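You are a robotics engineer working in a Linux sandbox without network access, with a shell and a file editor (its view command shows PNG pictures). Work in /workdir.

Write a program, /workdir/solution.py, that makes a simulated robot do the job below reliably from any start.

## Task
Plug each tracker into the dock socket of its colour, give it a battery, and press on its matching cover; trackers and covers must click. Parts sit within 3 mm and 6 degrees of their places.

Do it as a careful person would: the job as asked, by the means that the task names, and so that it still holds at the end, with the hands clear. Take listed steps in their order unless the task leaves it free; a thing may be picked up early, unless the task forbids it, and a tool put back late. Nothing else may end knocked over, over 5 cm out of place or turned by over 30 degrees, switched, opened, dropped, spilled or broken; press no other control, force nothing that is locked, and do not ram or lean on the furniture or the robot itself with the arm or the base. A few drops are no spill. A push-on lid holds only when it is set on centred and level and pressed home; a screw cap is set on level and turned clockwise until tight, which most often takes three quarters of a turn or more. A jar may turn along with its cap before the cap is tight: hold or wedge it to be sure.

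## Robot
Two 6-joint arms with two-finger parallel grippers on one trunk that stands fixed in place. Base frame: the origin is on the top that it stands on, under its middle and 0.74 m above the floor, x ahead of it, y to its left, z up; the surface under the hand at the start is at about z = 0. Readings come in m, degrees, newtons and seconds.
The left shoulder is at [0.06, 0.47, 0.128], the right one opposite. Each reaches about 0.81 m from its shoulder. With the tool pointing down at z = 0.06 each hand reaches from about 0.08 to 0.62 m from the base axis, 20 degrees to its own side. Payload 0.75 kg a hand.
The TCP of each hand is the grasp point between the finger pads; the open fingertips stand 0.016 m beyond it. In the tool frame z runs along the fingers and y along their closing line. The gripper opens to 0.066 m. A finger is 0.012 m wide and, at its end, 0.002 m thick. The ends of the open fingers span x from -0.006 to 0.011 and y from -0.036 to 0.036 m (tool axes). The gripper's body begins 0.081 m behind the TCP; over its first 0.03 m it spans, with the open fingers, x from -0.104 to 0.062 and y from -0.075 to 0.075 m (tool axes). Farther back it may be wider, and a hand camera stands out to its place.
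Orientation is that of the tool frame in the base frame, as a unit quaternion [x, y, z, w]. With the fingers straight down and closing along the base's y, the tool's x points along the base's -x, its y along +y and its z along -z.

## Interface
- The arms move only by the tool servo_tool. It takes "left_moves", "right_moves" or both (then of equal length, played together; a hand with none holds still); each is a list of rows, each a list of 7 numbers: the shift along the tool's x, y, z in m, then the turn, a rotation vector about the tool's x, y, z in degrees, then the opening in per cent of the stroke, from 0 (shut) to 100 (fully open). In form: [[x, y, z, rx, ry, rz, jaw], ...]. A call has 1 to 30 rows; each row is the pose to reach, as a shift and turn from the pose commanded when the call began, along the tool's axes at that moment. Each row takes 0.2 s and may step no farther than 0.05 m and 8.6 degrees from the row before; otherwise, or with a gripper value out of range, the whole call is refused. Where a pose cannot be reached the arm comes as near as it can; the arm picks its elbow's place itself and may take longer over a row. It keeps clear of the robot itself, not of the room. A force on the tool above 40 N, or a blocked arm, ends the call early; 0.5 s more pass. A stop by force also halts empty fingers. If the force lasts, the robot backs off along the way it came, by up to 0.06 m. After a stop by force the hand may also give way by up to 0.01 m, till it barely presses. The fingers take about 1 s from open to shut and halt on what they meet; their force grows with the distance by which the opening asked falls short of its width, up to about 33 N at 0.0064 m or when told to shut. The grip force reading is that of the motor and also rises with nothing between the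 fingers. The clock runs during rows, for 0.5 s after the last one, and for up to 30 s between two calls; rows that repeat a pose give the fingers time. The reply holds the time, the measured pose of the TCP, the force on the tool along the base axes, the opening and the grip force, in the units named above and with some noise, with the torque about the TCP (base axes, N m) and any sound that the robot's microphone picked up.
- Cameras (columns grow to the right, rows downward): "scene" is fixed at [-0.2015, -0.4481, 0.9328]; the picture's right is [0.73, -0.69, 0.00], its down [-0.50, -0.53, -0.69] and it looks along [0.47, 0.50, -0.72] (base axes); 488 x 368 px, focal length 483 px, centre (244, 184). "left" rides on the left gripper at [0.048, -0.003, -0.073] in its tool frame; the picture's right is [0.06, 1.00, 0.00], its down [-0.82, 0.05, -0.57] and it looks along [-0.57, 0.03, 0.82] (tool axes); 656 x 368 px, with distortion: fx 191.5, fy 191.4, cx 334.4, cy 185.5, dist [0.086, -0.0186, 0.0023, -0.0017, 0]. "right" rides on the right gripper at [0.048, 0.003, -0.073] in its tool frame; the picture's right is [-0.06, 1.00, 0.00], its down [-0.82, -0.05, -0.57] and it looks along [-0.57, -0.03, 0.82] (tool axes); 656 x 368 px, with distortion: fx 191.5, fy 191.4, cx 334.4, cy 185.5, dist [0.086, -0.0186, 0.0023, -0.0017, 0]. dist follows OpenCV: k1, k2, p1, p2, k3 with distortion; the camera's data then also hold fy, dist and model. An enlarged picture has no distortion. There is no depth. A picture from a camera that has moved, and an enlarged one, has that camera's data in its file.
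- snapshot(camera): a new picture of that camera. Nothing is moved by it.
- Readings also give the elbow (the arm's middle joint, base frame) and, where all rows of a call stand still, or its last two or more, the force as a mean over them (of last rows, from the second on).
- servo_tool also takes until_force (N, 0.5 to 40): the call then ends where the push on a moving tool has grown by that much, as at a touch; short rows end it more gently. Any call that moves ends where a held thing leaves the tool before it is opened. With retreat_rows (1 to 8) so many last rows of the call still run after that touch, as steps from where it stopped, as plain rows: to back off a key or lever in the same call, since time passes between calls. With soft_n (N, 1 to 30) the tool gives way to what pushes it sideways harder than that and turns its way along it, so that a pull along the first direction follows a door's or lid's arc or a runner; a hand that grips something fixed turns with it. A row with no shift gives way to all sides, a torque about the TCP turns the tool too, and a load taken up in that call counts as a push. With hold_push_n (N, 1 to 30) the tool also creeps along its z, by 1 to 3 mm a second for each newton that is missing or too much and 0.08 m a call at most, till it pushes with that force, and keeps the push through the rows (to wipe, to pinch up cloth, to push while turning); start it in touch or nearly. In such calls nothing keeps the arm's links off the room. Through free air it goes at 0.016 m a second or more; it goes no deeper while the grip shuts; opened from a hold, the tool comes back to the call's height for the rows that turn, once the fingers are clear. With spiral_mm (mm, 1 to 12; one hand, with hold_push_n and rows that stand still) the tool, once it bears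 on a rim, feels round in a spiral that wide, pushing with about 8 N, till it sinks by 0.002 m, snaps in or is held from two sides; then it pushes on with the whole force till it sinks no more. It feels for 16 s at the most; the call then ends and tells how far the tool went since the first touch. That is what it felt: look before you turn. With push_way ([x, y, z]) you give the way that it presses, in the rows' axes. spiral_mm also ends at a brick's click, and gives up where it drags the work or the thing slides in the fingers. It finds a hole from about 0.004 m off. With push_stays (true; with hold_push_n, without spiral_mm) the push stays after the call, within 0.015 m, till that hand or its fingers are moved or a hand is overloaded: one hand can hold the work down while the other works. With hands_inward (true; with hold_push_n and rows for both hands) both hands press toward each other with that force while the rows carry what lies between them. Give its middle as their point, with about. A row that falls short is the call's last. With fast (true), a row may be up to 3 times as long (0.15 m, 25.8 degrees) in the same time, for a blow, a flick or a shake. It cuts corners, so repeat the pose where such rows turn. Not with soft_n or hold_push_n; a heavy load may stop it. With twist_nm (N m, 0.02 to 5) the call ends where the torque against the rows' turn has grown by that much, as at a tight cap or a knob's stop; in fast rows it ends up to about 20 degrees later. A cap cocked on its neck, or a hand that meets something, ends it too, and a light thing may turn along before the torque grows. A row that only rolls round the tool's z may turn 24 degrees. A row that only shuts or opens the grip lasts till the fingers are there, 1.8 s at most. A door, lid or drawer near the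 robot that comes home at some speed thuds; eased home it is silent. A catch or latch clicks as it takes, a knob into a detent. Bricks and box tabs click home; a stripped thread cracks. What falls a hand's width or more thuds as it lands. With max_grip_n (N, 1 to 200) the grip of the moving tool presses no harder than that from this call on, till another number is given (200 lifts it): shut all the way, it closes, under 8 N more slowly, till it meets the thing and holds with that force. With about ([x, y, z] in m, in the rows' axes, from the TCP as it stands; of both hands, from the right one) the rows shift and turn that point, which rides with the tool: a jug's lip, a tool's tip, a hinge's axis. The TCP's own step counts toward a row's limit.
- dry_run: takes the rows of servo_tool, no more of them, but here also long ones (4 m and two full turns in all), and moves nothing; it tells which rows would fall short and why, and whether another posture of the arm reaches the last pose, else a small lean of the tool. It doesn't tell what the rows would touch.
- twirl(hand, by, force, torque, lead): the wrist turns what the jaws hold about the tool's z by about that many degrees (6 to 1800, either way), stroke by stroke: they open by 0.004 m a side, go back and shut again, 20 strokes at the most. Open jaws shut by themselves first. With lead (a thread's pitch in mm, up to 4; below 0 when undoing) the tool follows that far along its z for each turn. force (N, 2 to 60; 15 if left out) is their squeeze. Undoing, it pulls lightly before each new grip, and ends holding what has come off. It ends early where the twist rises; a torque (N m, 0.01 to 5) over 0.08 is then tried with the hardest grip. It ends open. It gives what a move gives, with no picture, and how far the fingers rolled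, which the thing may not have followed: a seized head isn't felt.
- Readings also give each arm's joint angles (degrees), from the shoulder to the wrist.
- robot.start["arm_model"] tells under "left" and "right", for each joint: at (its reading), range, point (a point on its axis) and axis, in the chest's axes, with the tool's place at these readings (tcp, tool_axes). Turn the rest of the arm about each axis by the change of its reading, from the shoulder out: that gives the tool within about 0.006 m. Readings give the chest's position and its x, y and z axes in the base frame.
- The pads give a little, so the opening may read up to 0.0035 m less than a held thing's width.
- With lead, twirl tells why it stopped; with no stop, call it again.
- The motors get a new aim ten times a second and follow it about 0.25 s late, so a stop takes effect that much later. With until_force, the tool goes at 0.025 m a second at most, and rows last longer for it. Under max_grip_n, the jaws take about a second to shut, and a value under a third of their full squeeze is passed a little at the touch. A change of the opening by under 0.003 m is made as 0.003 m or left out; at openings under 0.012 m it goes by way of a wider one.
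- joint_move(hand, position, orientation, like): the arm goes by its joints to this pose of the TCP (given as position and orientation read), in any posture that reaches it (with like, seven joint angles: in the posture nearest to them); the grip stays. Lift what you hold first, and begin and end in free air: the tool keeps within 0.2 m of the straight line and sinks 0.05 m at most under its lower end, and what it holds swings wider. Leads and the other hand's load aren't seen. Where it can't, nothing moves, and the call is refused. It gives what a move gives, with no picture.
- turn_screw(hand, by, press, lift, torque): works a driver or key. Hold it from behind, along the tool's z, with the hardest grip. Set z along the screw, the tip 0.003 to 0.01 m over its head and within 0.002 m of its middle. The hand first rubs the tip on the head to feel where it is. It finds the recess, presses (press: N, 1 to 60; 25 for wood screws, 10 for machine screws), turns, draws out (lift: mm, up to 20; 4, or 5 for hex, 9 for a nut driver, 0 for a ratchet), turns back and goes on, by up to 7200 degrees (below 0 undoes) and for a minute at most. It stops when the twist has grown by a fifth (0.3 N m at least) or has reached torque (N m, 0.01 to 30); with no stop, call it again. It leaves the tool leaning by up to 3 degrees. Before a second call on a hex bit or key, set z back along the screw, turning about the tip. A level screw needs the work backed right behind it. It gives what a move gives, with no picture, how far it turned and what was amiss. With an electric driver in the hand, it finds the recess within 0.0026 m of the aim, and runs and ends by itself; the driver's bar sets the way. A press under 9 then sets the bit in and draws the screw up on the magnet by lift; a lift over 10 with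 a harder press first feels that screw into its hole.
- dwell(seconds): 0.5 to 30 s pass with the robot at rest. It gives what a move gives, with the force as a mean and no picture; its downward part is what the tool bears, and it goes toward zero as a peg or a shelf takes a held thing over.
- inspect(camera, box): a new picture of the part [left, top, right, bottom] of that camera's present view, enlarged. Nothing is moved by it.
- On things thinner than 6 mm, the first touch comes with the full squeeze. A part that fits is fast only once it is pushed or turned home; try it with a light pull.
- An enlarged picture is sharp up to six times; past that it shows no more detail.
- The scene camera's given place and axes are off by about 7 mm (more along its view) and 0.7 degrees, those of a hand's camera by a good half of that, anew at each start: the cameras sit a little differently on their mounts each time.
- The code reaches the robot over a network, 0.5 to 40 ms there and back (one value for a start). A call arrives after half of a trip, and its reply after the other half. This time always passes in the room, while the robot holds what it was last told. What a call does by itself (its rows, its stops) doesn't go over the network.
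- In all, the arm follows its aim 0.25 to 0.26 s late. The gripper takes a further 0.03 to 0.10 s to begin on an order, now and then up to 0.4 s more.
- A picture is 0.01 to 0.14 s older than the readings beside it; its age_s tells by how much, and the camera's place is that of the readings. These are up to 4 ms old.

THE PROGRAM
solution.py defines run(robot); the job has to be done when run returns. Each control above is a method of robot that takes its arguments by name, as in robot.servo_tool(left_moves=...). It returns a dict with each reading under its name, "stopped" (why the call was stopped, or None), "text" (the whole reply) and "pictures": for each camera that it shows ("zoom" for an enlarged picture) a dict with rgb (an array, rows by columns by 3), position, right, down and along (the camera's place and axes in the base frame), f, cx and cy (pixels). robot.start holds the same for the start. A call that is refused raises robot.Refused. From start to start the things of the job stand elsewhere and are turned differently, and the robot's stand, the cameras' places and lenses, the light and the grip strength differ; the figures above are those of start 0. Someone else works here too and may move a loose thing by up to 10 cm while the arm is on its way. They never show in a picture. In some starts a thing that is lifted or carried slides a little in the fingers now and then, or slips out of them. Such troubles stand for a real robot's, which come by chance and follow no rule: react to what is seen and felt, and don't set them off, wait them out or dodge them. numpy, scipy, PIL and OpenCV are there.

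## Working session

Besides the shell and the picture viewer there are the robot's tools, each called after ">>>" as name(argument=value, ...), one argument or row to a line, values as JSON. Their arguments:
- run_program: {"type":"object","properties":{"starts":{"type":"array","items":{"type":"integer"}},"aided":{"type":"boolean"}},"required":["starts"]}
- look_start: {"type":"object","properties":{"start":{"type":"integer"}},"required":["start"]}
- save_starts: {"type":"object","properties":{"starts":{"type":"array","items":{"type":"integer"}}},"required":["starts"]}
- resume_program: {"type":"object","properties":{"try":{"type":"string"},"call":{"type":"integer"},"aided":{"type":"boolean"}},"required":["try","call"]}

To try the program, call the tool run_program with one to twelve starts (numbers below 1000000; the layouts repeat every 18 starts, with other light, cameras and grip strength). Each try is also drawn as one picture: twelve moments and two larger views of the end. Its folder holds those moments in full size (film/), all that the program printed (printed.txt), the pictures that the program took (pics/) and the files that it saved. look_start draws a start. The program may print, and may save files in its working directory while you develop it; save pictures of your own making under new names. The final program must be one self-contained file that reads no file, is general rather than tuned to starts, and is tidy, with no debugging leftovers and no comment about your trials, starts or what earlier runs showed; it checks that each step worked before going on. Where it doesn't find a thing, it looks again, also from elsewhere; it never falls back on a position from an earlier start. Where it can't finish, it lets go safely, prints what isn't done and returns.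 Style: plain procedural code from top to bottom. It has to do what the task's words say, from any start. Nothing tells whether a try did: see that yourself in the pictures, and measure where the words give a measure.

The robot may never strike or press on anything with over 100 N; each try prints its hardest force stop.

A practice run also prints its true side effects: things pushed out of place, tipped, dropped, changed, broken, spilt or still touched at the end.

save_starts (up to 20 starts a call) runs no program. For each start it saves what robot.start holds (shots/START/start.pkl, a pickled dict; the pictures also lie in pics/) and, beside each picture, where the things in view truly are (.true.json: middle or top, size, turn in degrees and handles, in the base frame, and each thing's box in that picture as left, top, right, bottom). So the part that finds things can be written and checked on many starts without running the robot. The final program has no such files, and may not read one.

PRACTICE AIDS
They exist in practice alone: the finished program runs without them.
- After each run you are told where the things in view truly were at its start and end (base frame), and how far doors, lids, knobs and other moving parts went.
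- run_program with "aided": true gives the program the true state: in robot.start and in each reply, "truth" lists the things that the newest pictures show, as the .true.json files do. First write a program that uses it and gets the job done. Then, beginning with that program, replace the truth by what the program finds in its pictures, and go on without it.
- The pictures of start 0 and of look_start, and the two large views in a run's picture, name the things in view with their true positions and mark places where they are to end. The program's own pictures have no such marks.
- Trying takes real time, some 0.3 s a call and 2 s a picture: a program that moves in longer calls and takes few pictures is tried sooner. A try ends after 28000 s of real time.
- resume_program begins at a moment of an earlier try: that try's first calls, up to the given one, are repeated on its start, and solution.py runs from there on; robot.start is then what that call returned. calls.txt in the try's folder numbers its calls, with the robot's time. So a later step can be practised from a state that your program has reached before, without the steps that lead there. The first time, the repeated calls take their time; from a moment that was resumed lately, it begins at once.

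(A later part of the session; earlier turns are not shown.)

View /workdir/view/s0.png

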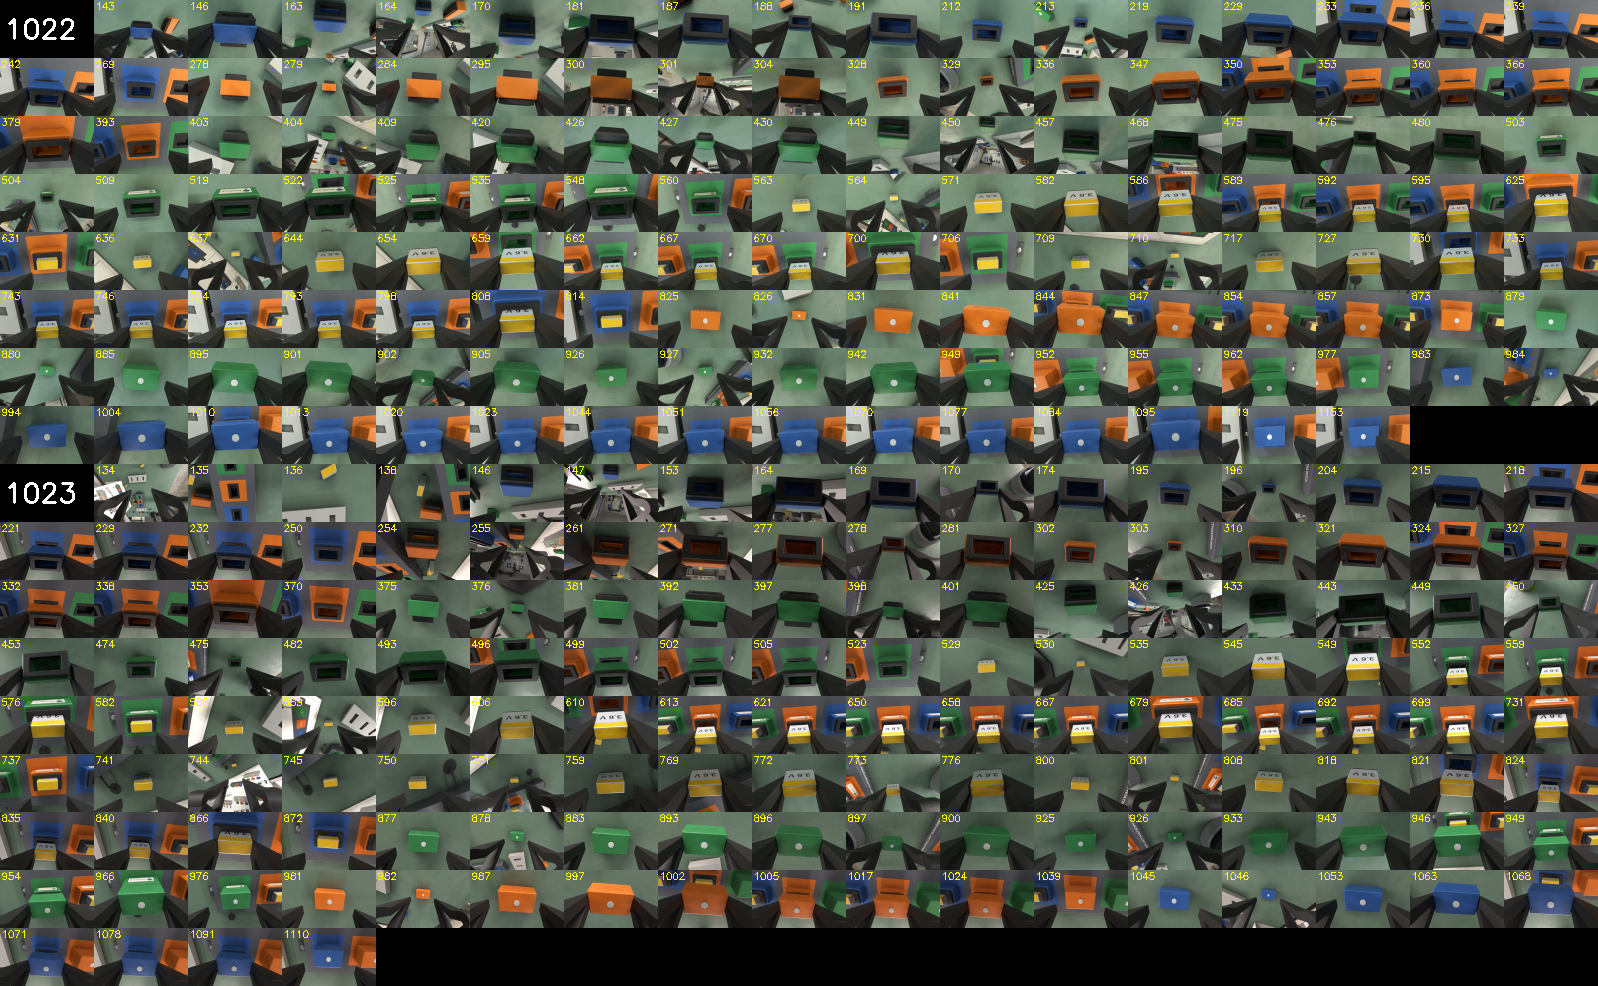

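View /workdir/view/s1.png

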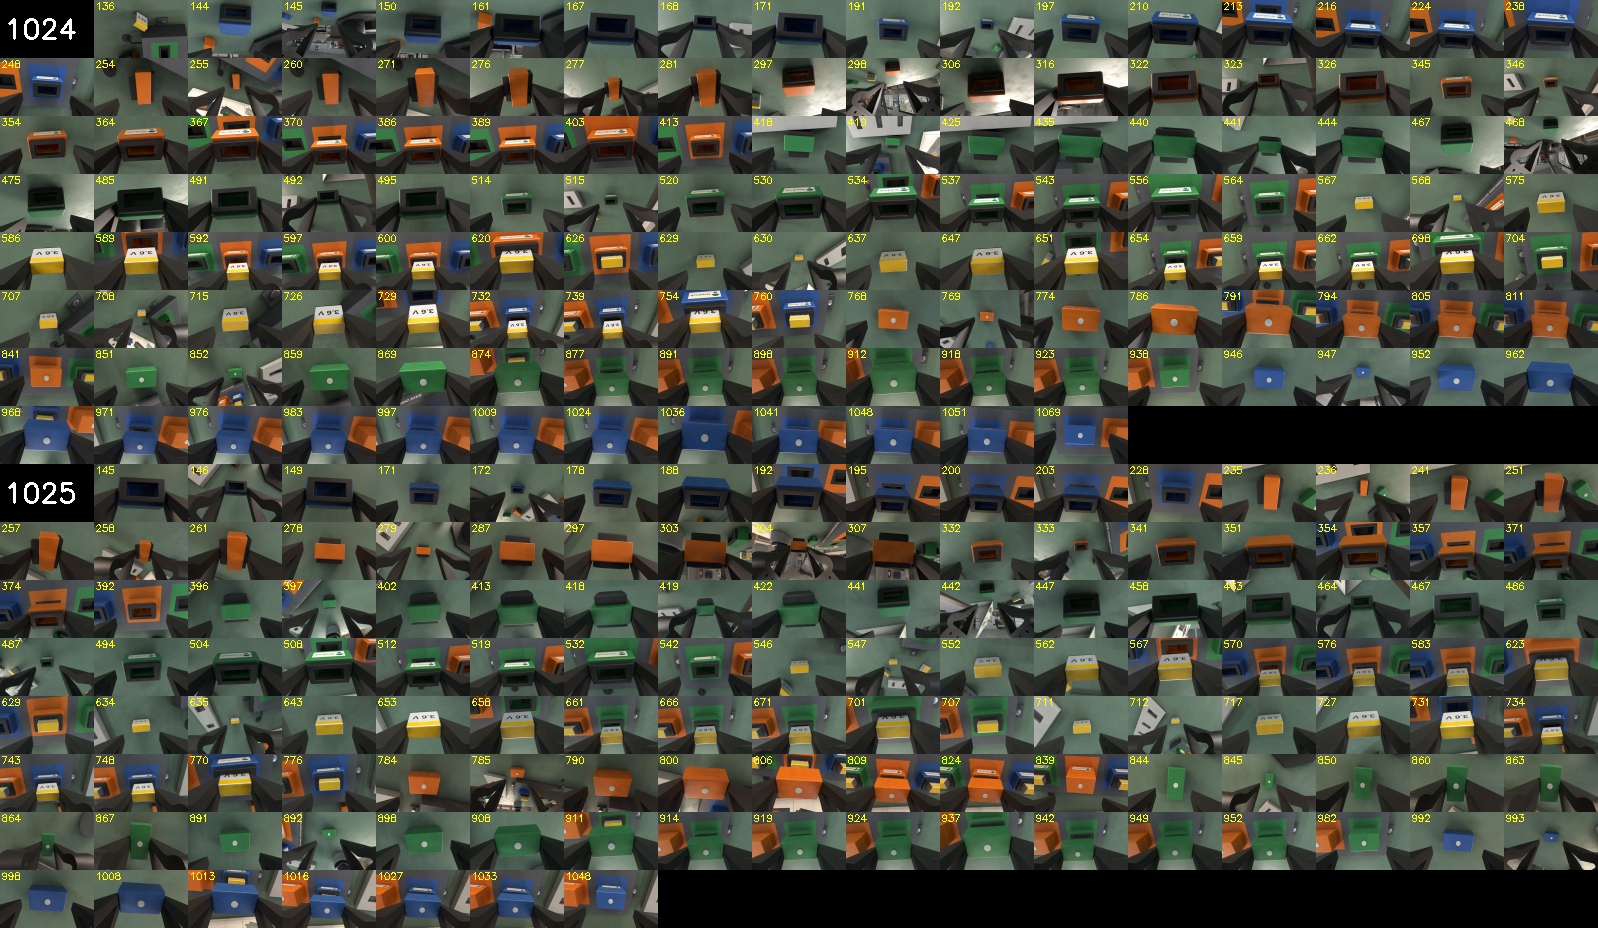

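View /workdir/view/s2.png

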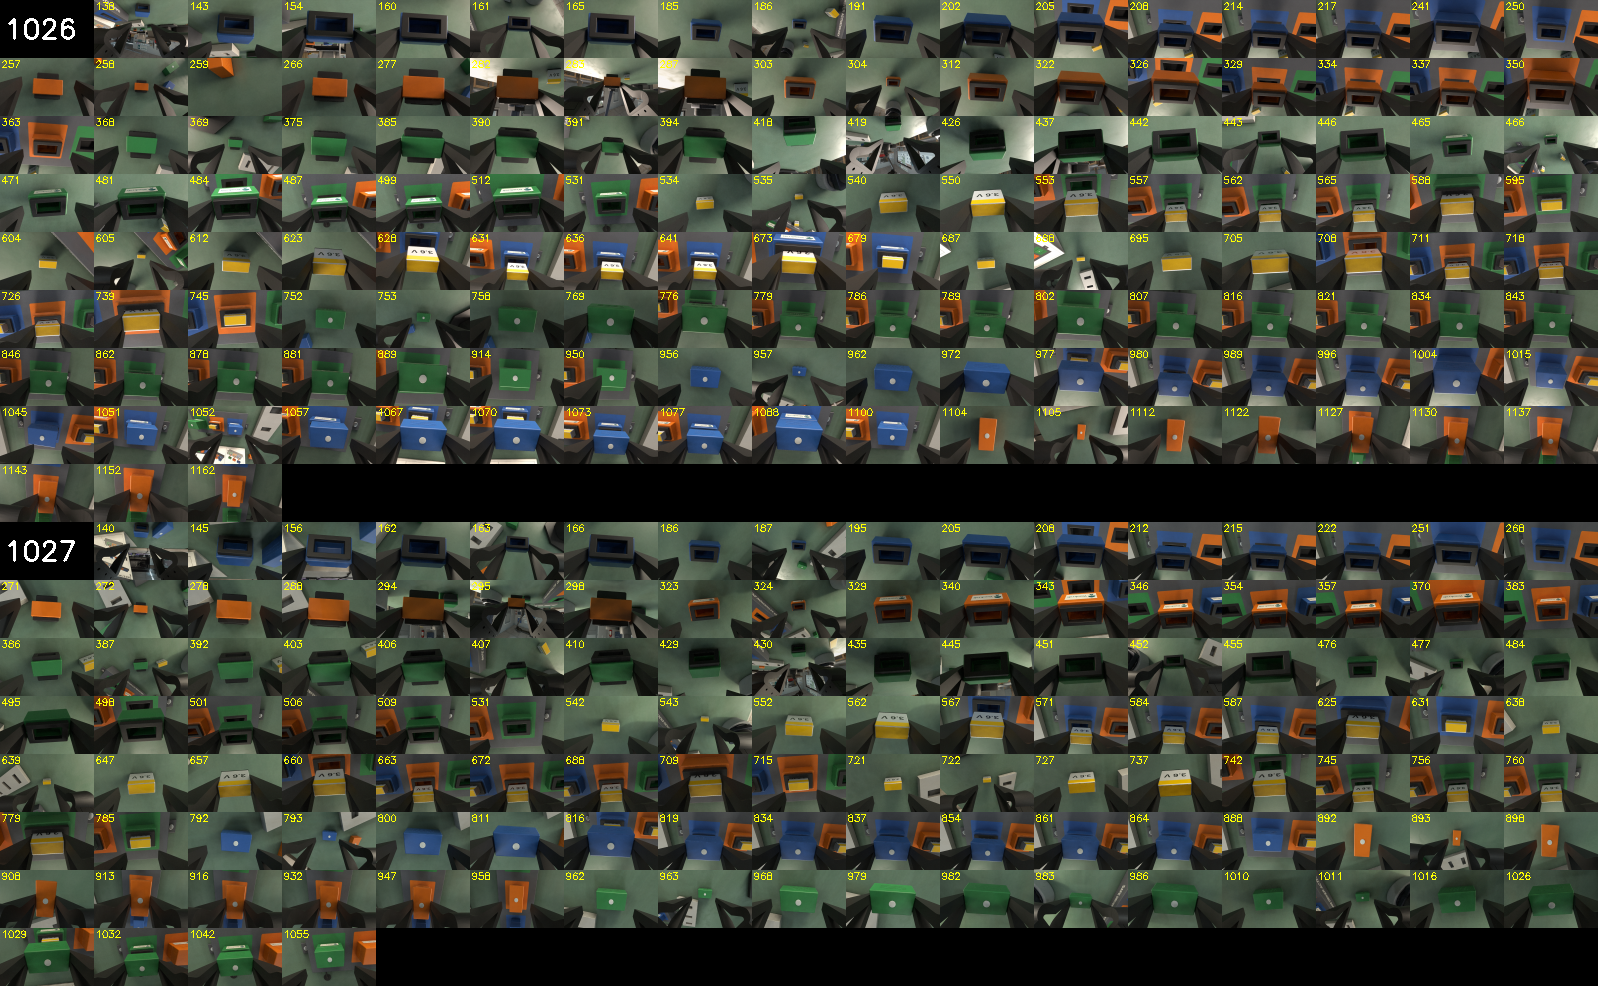

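View /workdir/view/s3.png

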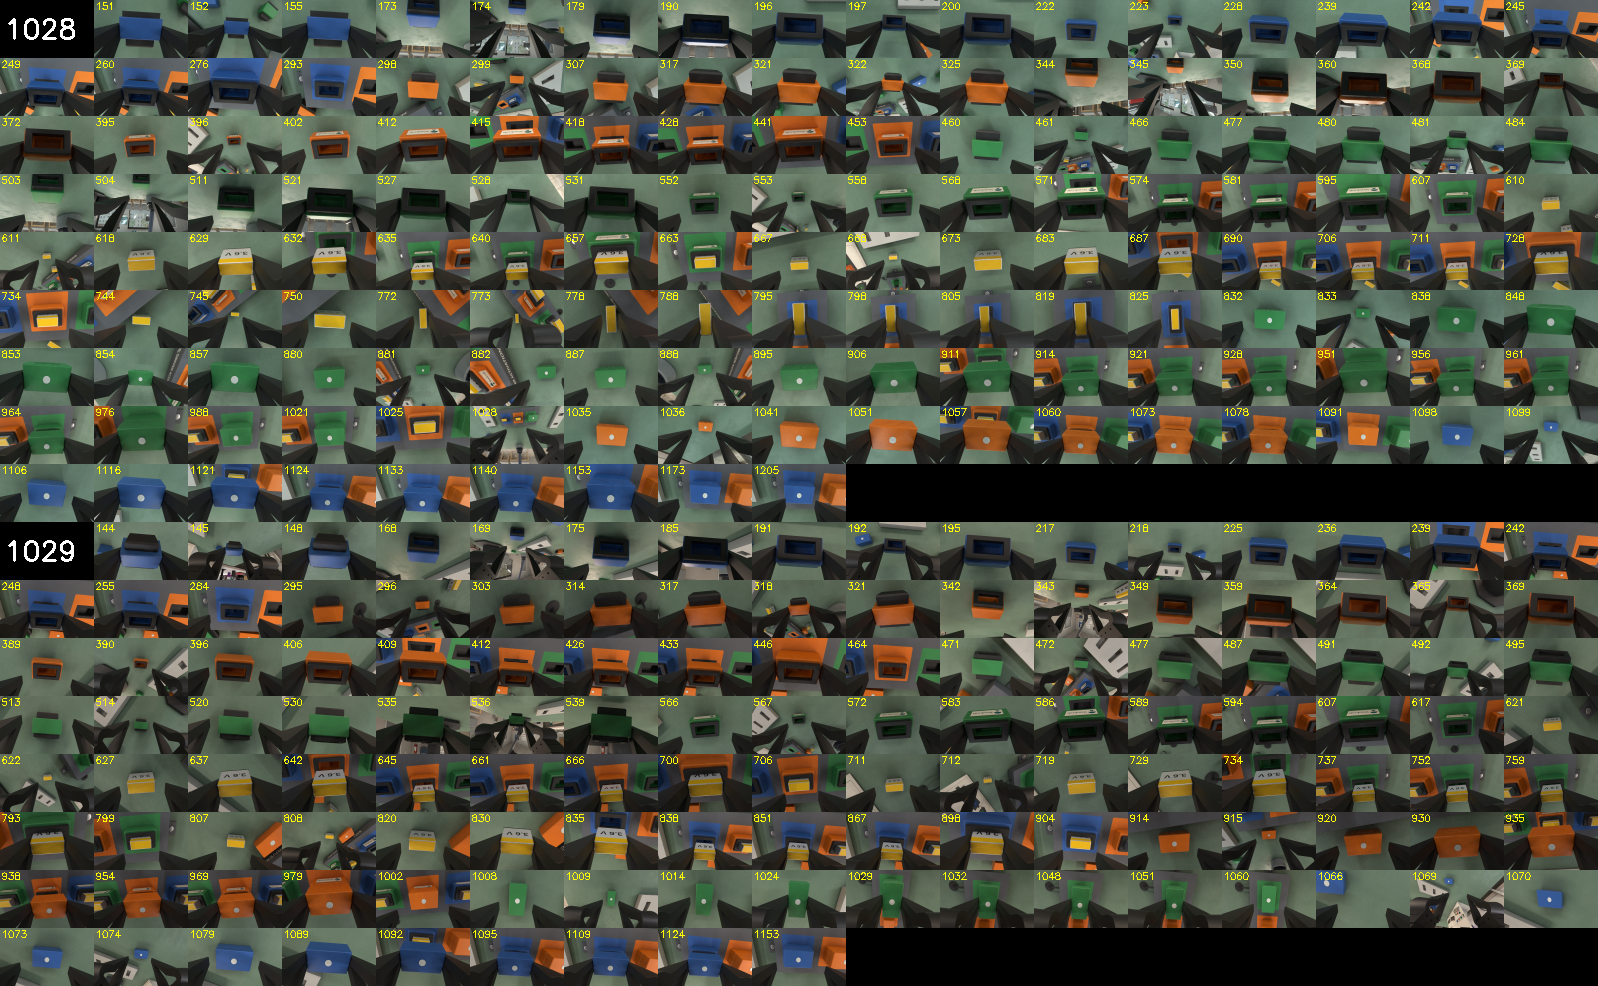

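View /workdir/view/s4.png

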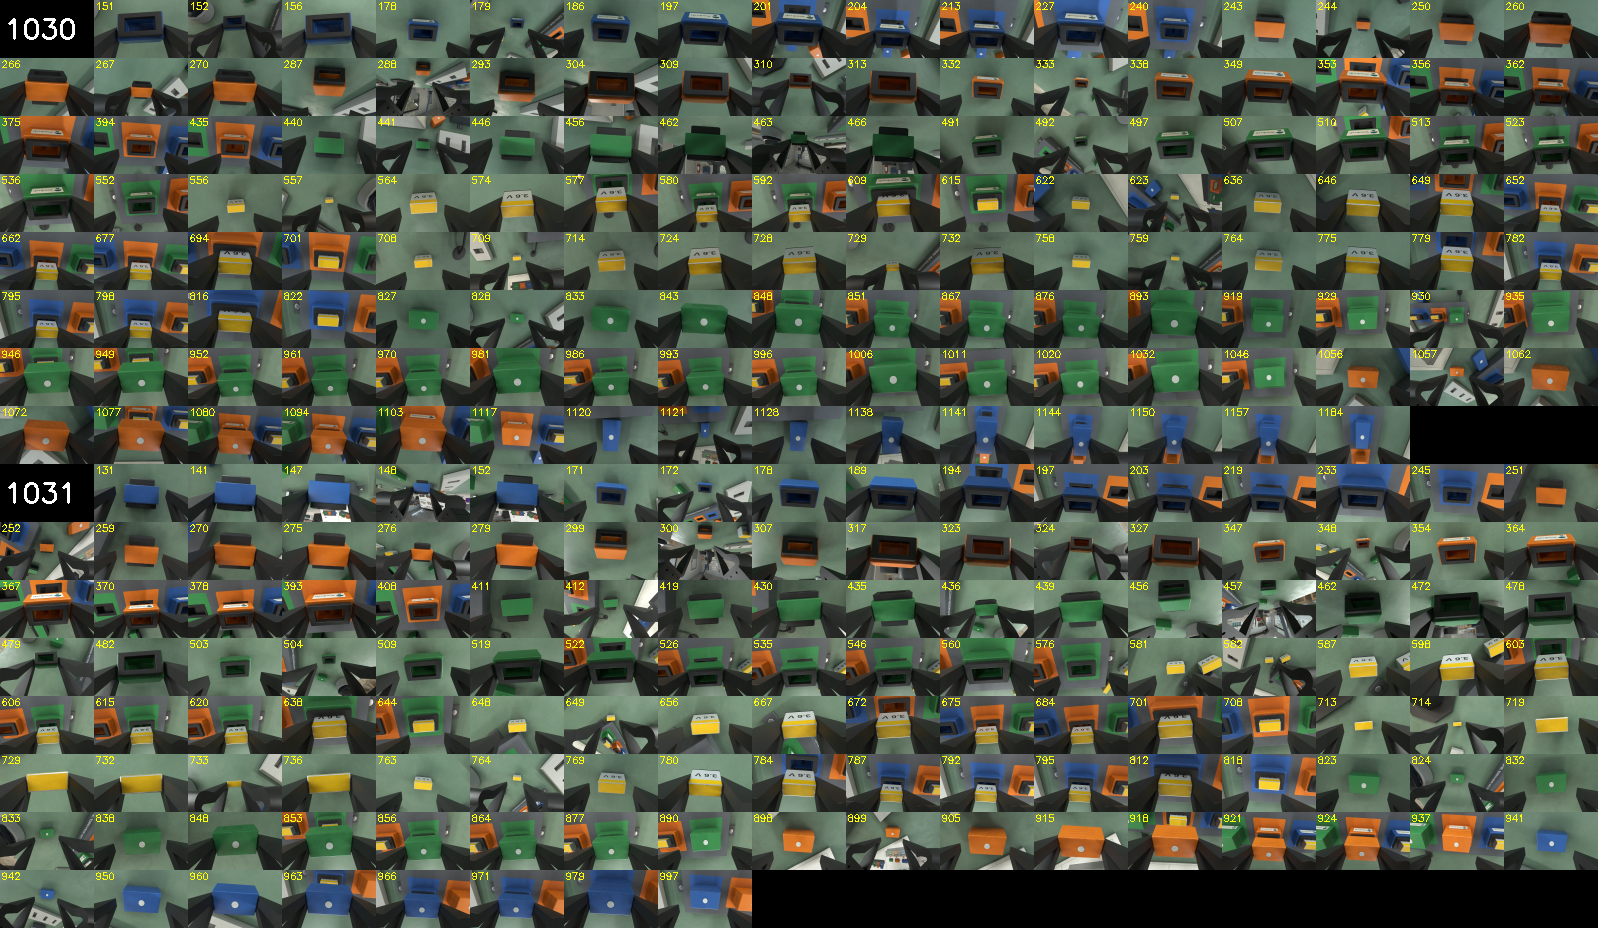

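View /workdir/view/s5.png

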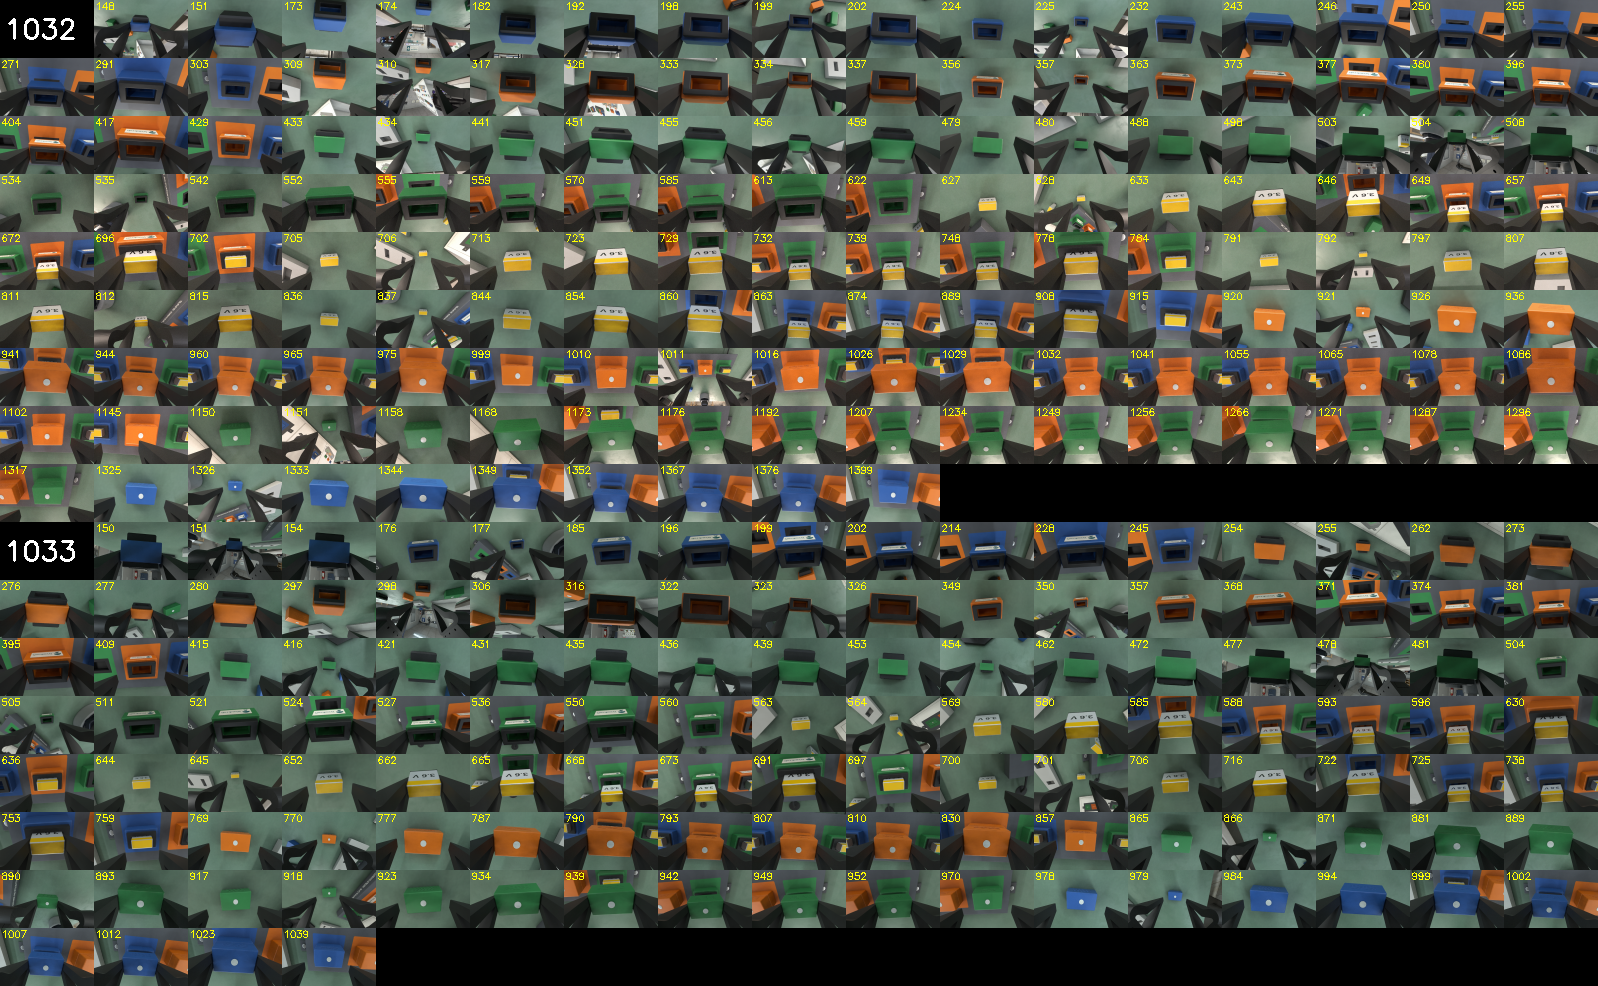

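View /workdir/runs/032_start1032/film.png

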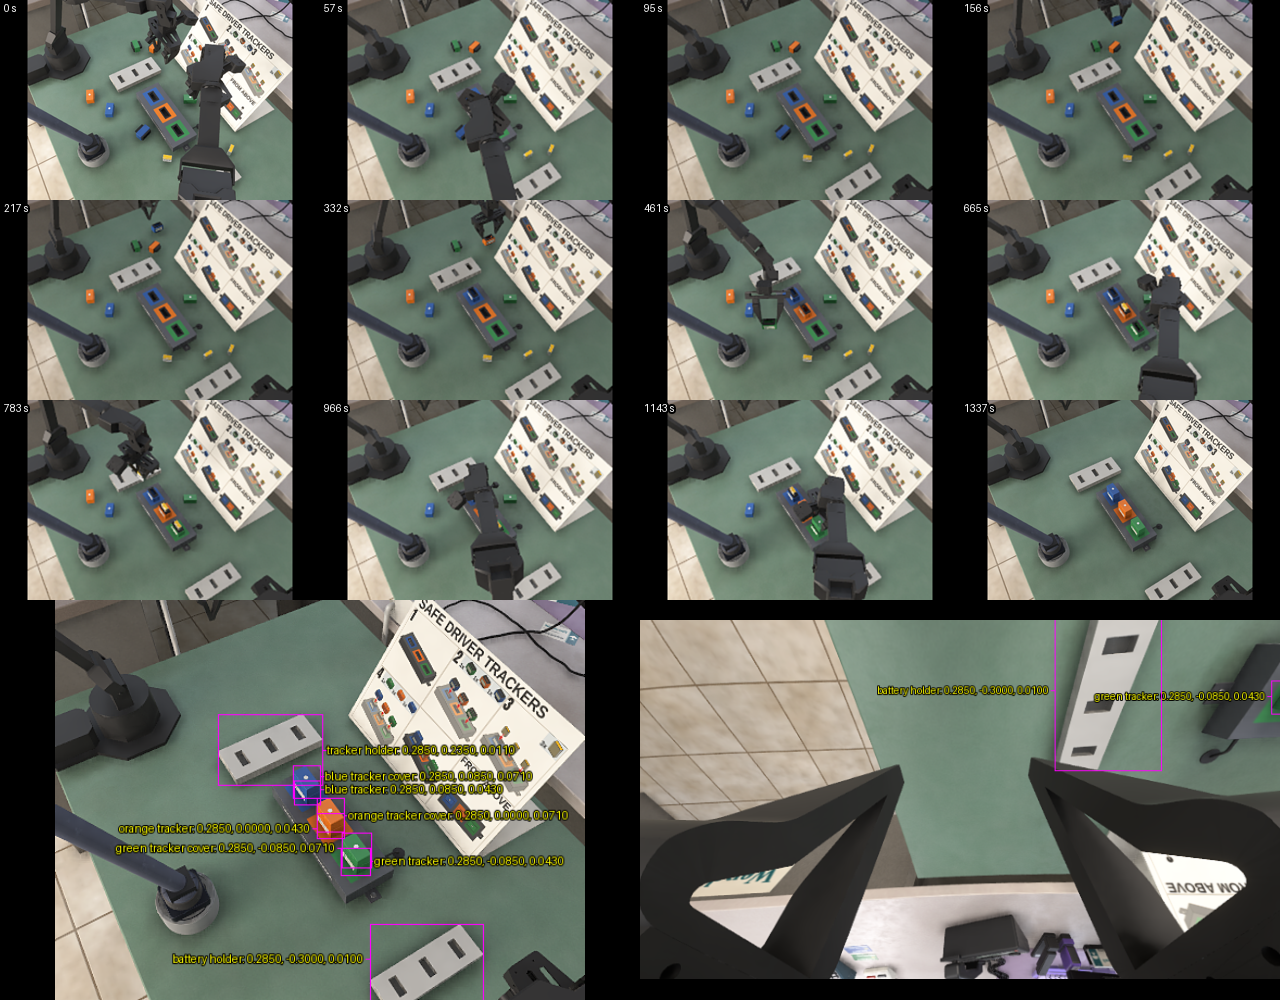

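```bash
cd /workdir && md5sum solution.py runs/032_start1022/solution.py runs/032_start1033/solution.py && grep -n "^import\|^from\|print(" solution.py
```

```text
817a984e3ad21554c5aa884a90a964bb  solution.py
817a984e3ad21554c5aa884a90a964bb  runs/032_start1022/solution.py
817a984e3ad21554c5aa884a90a964bb  runs/032_start1033/solution.py
2:import functools
3:import itertools
4:import re
6:import cv2
7:import numpy as np
8:from scipy.optimize import least_squares
9:from scipy.spatial.transform import Rotation
1667:        print("The robot refused a call:", refusal)
1672:    print("Not done: " + ", ".join(missing) if missing else "All three trackers are plugged in, with battery and cover.")
```

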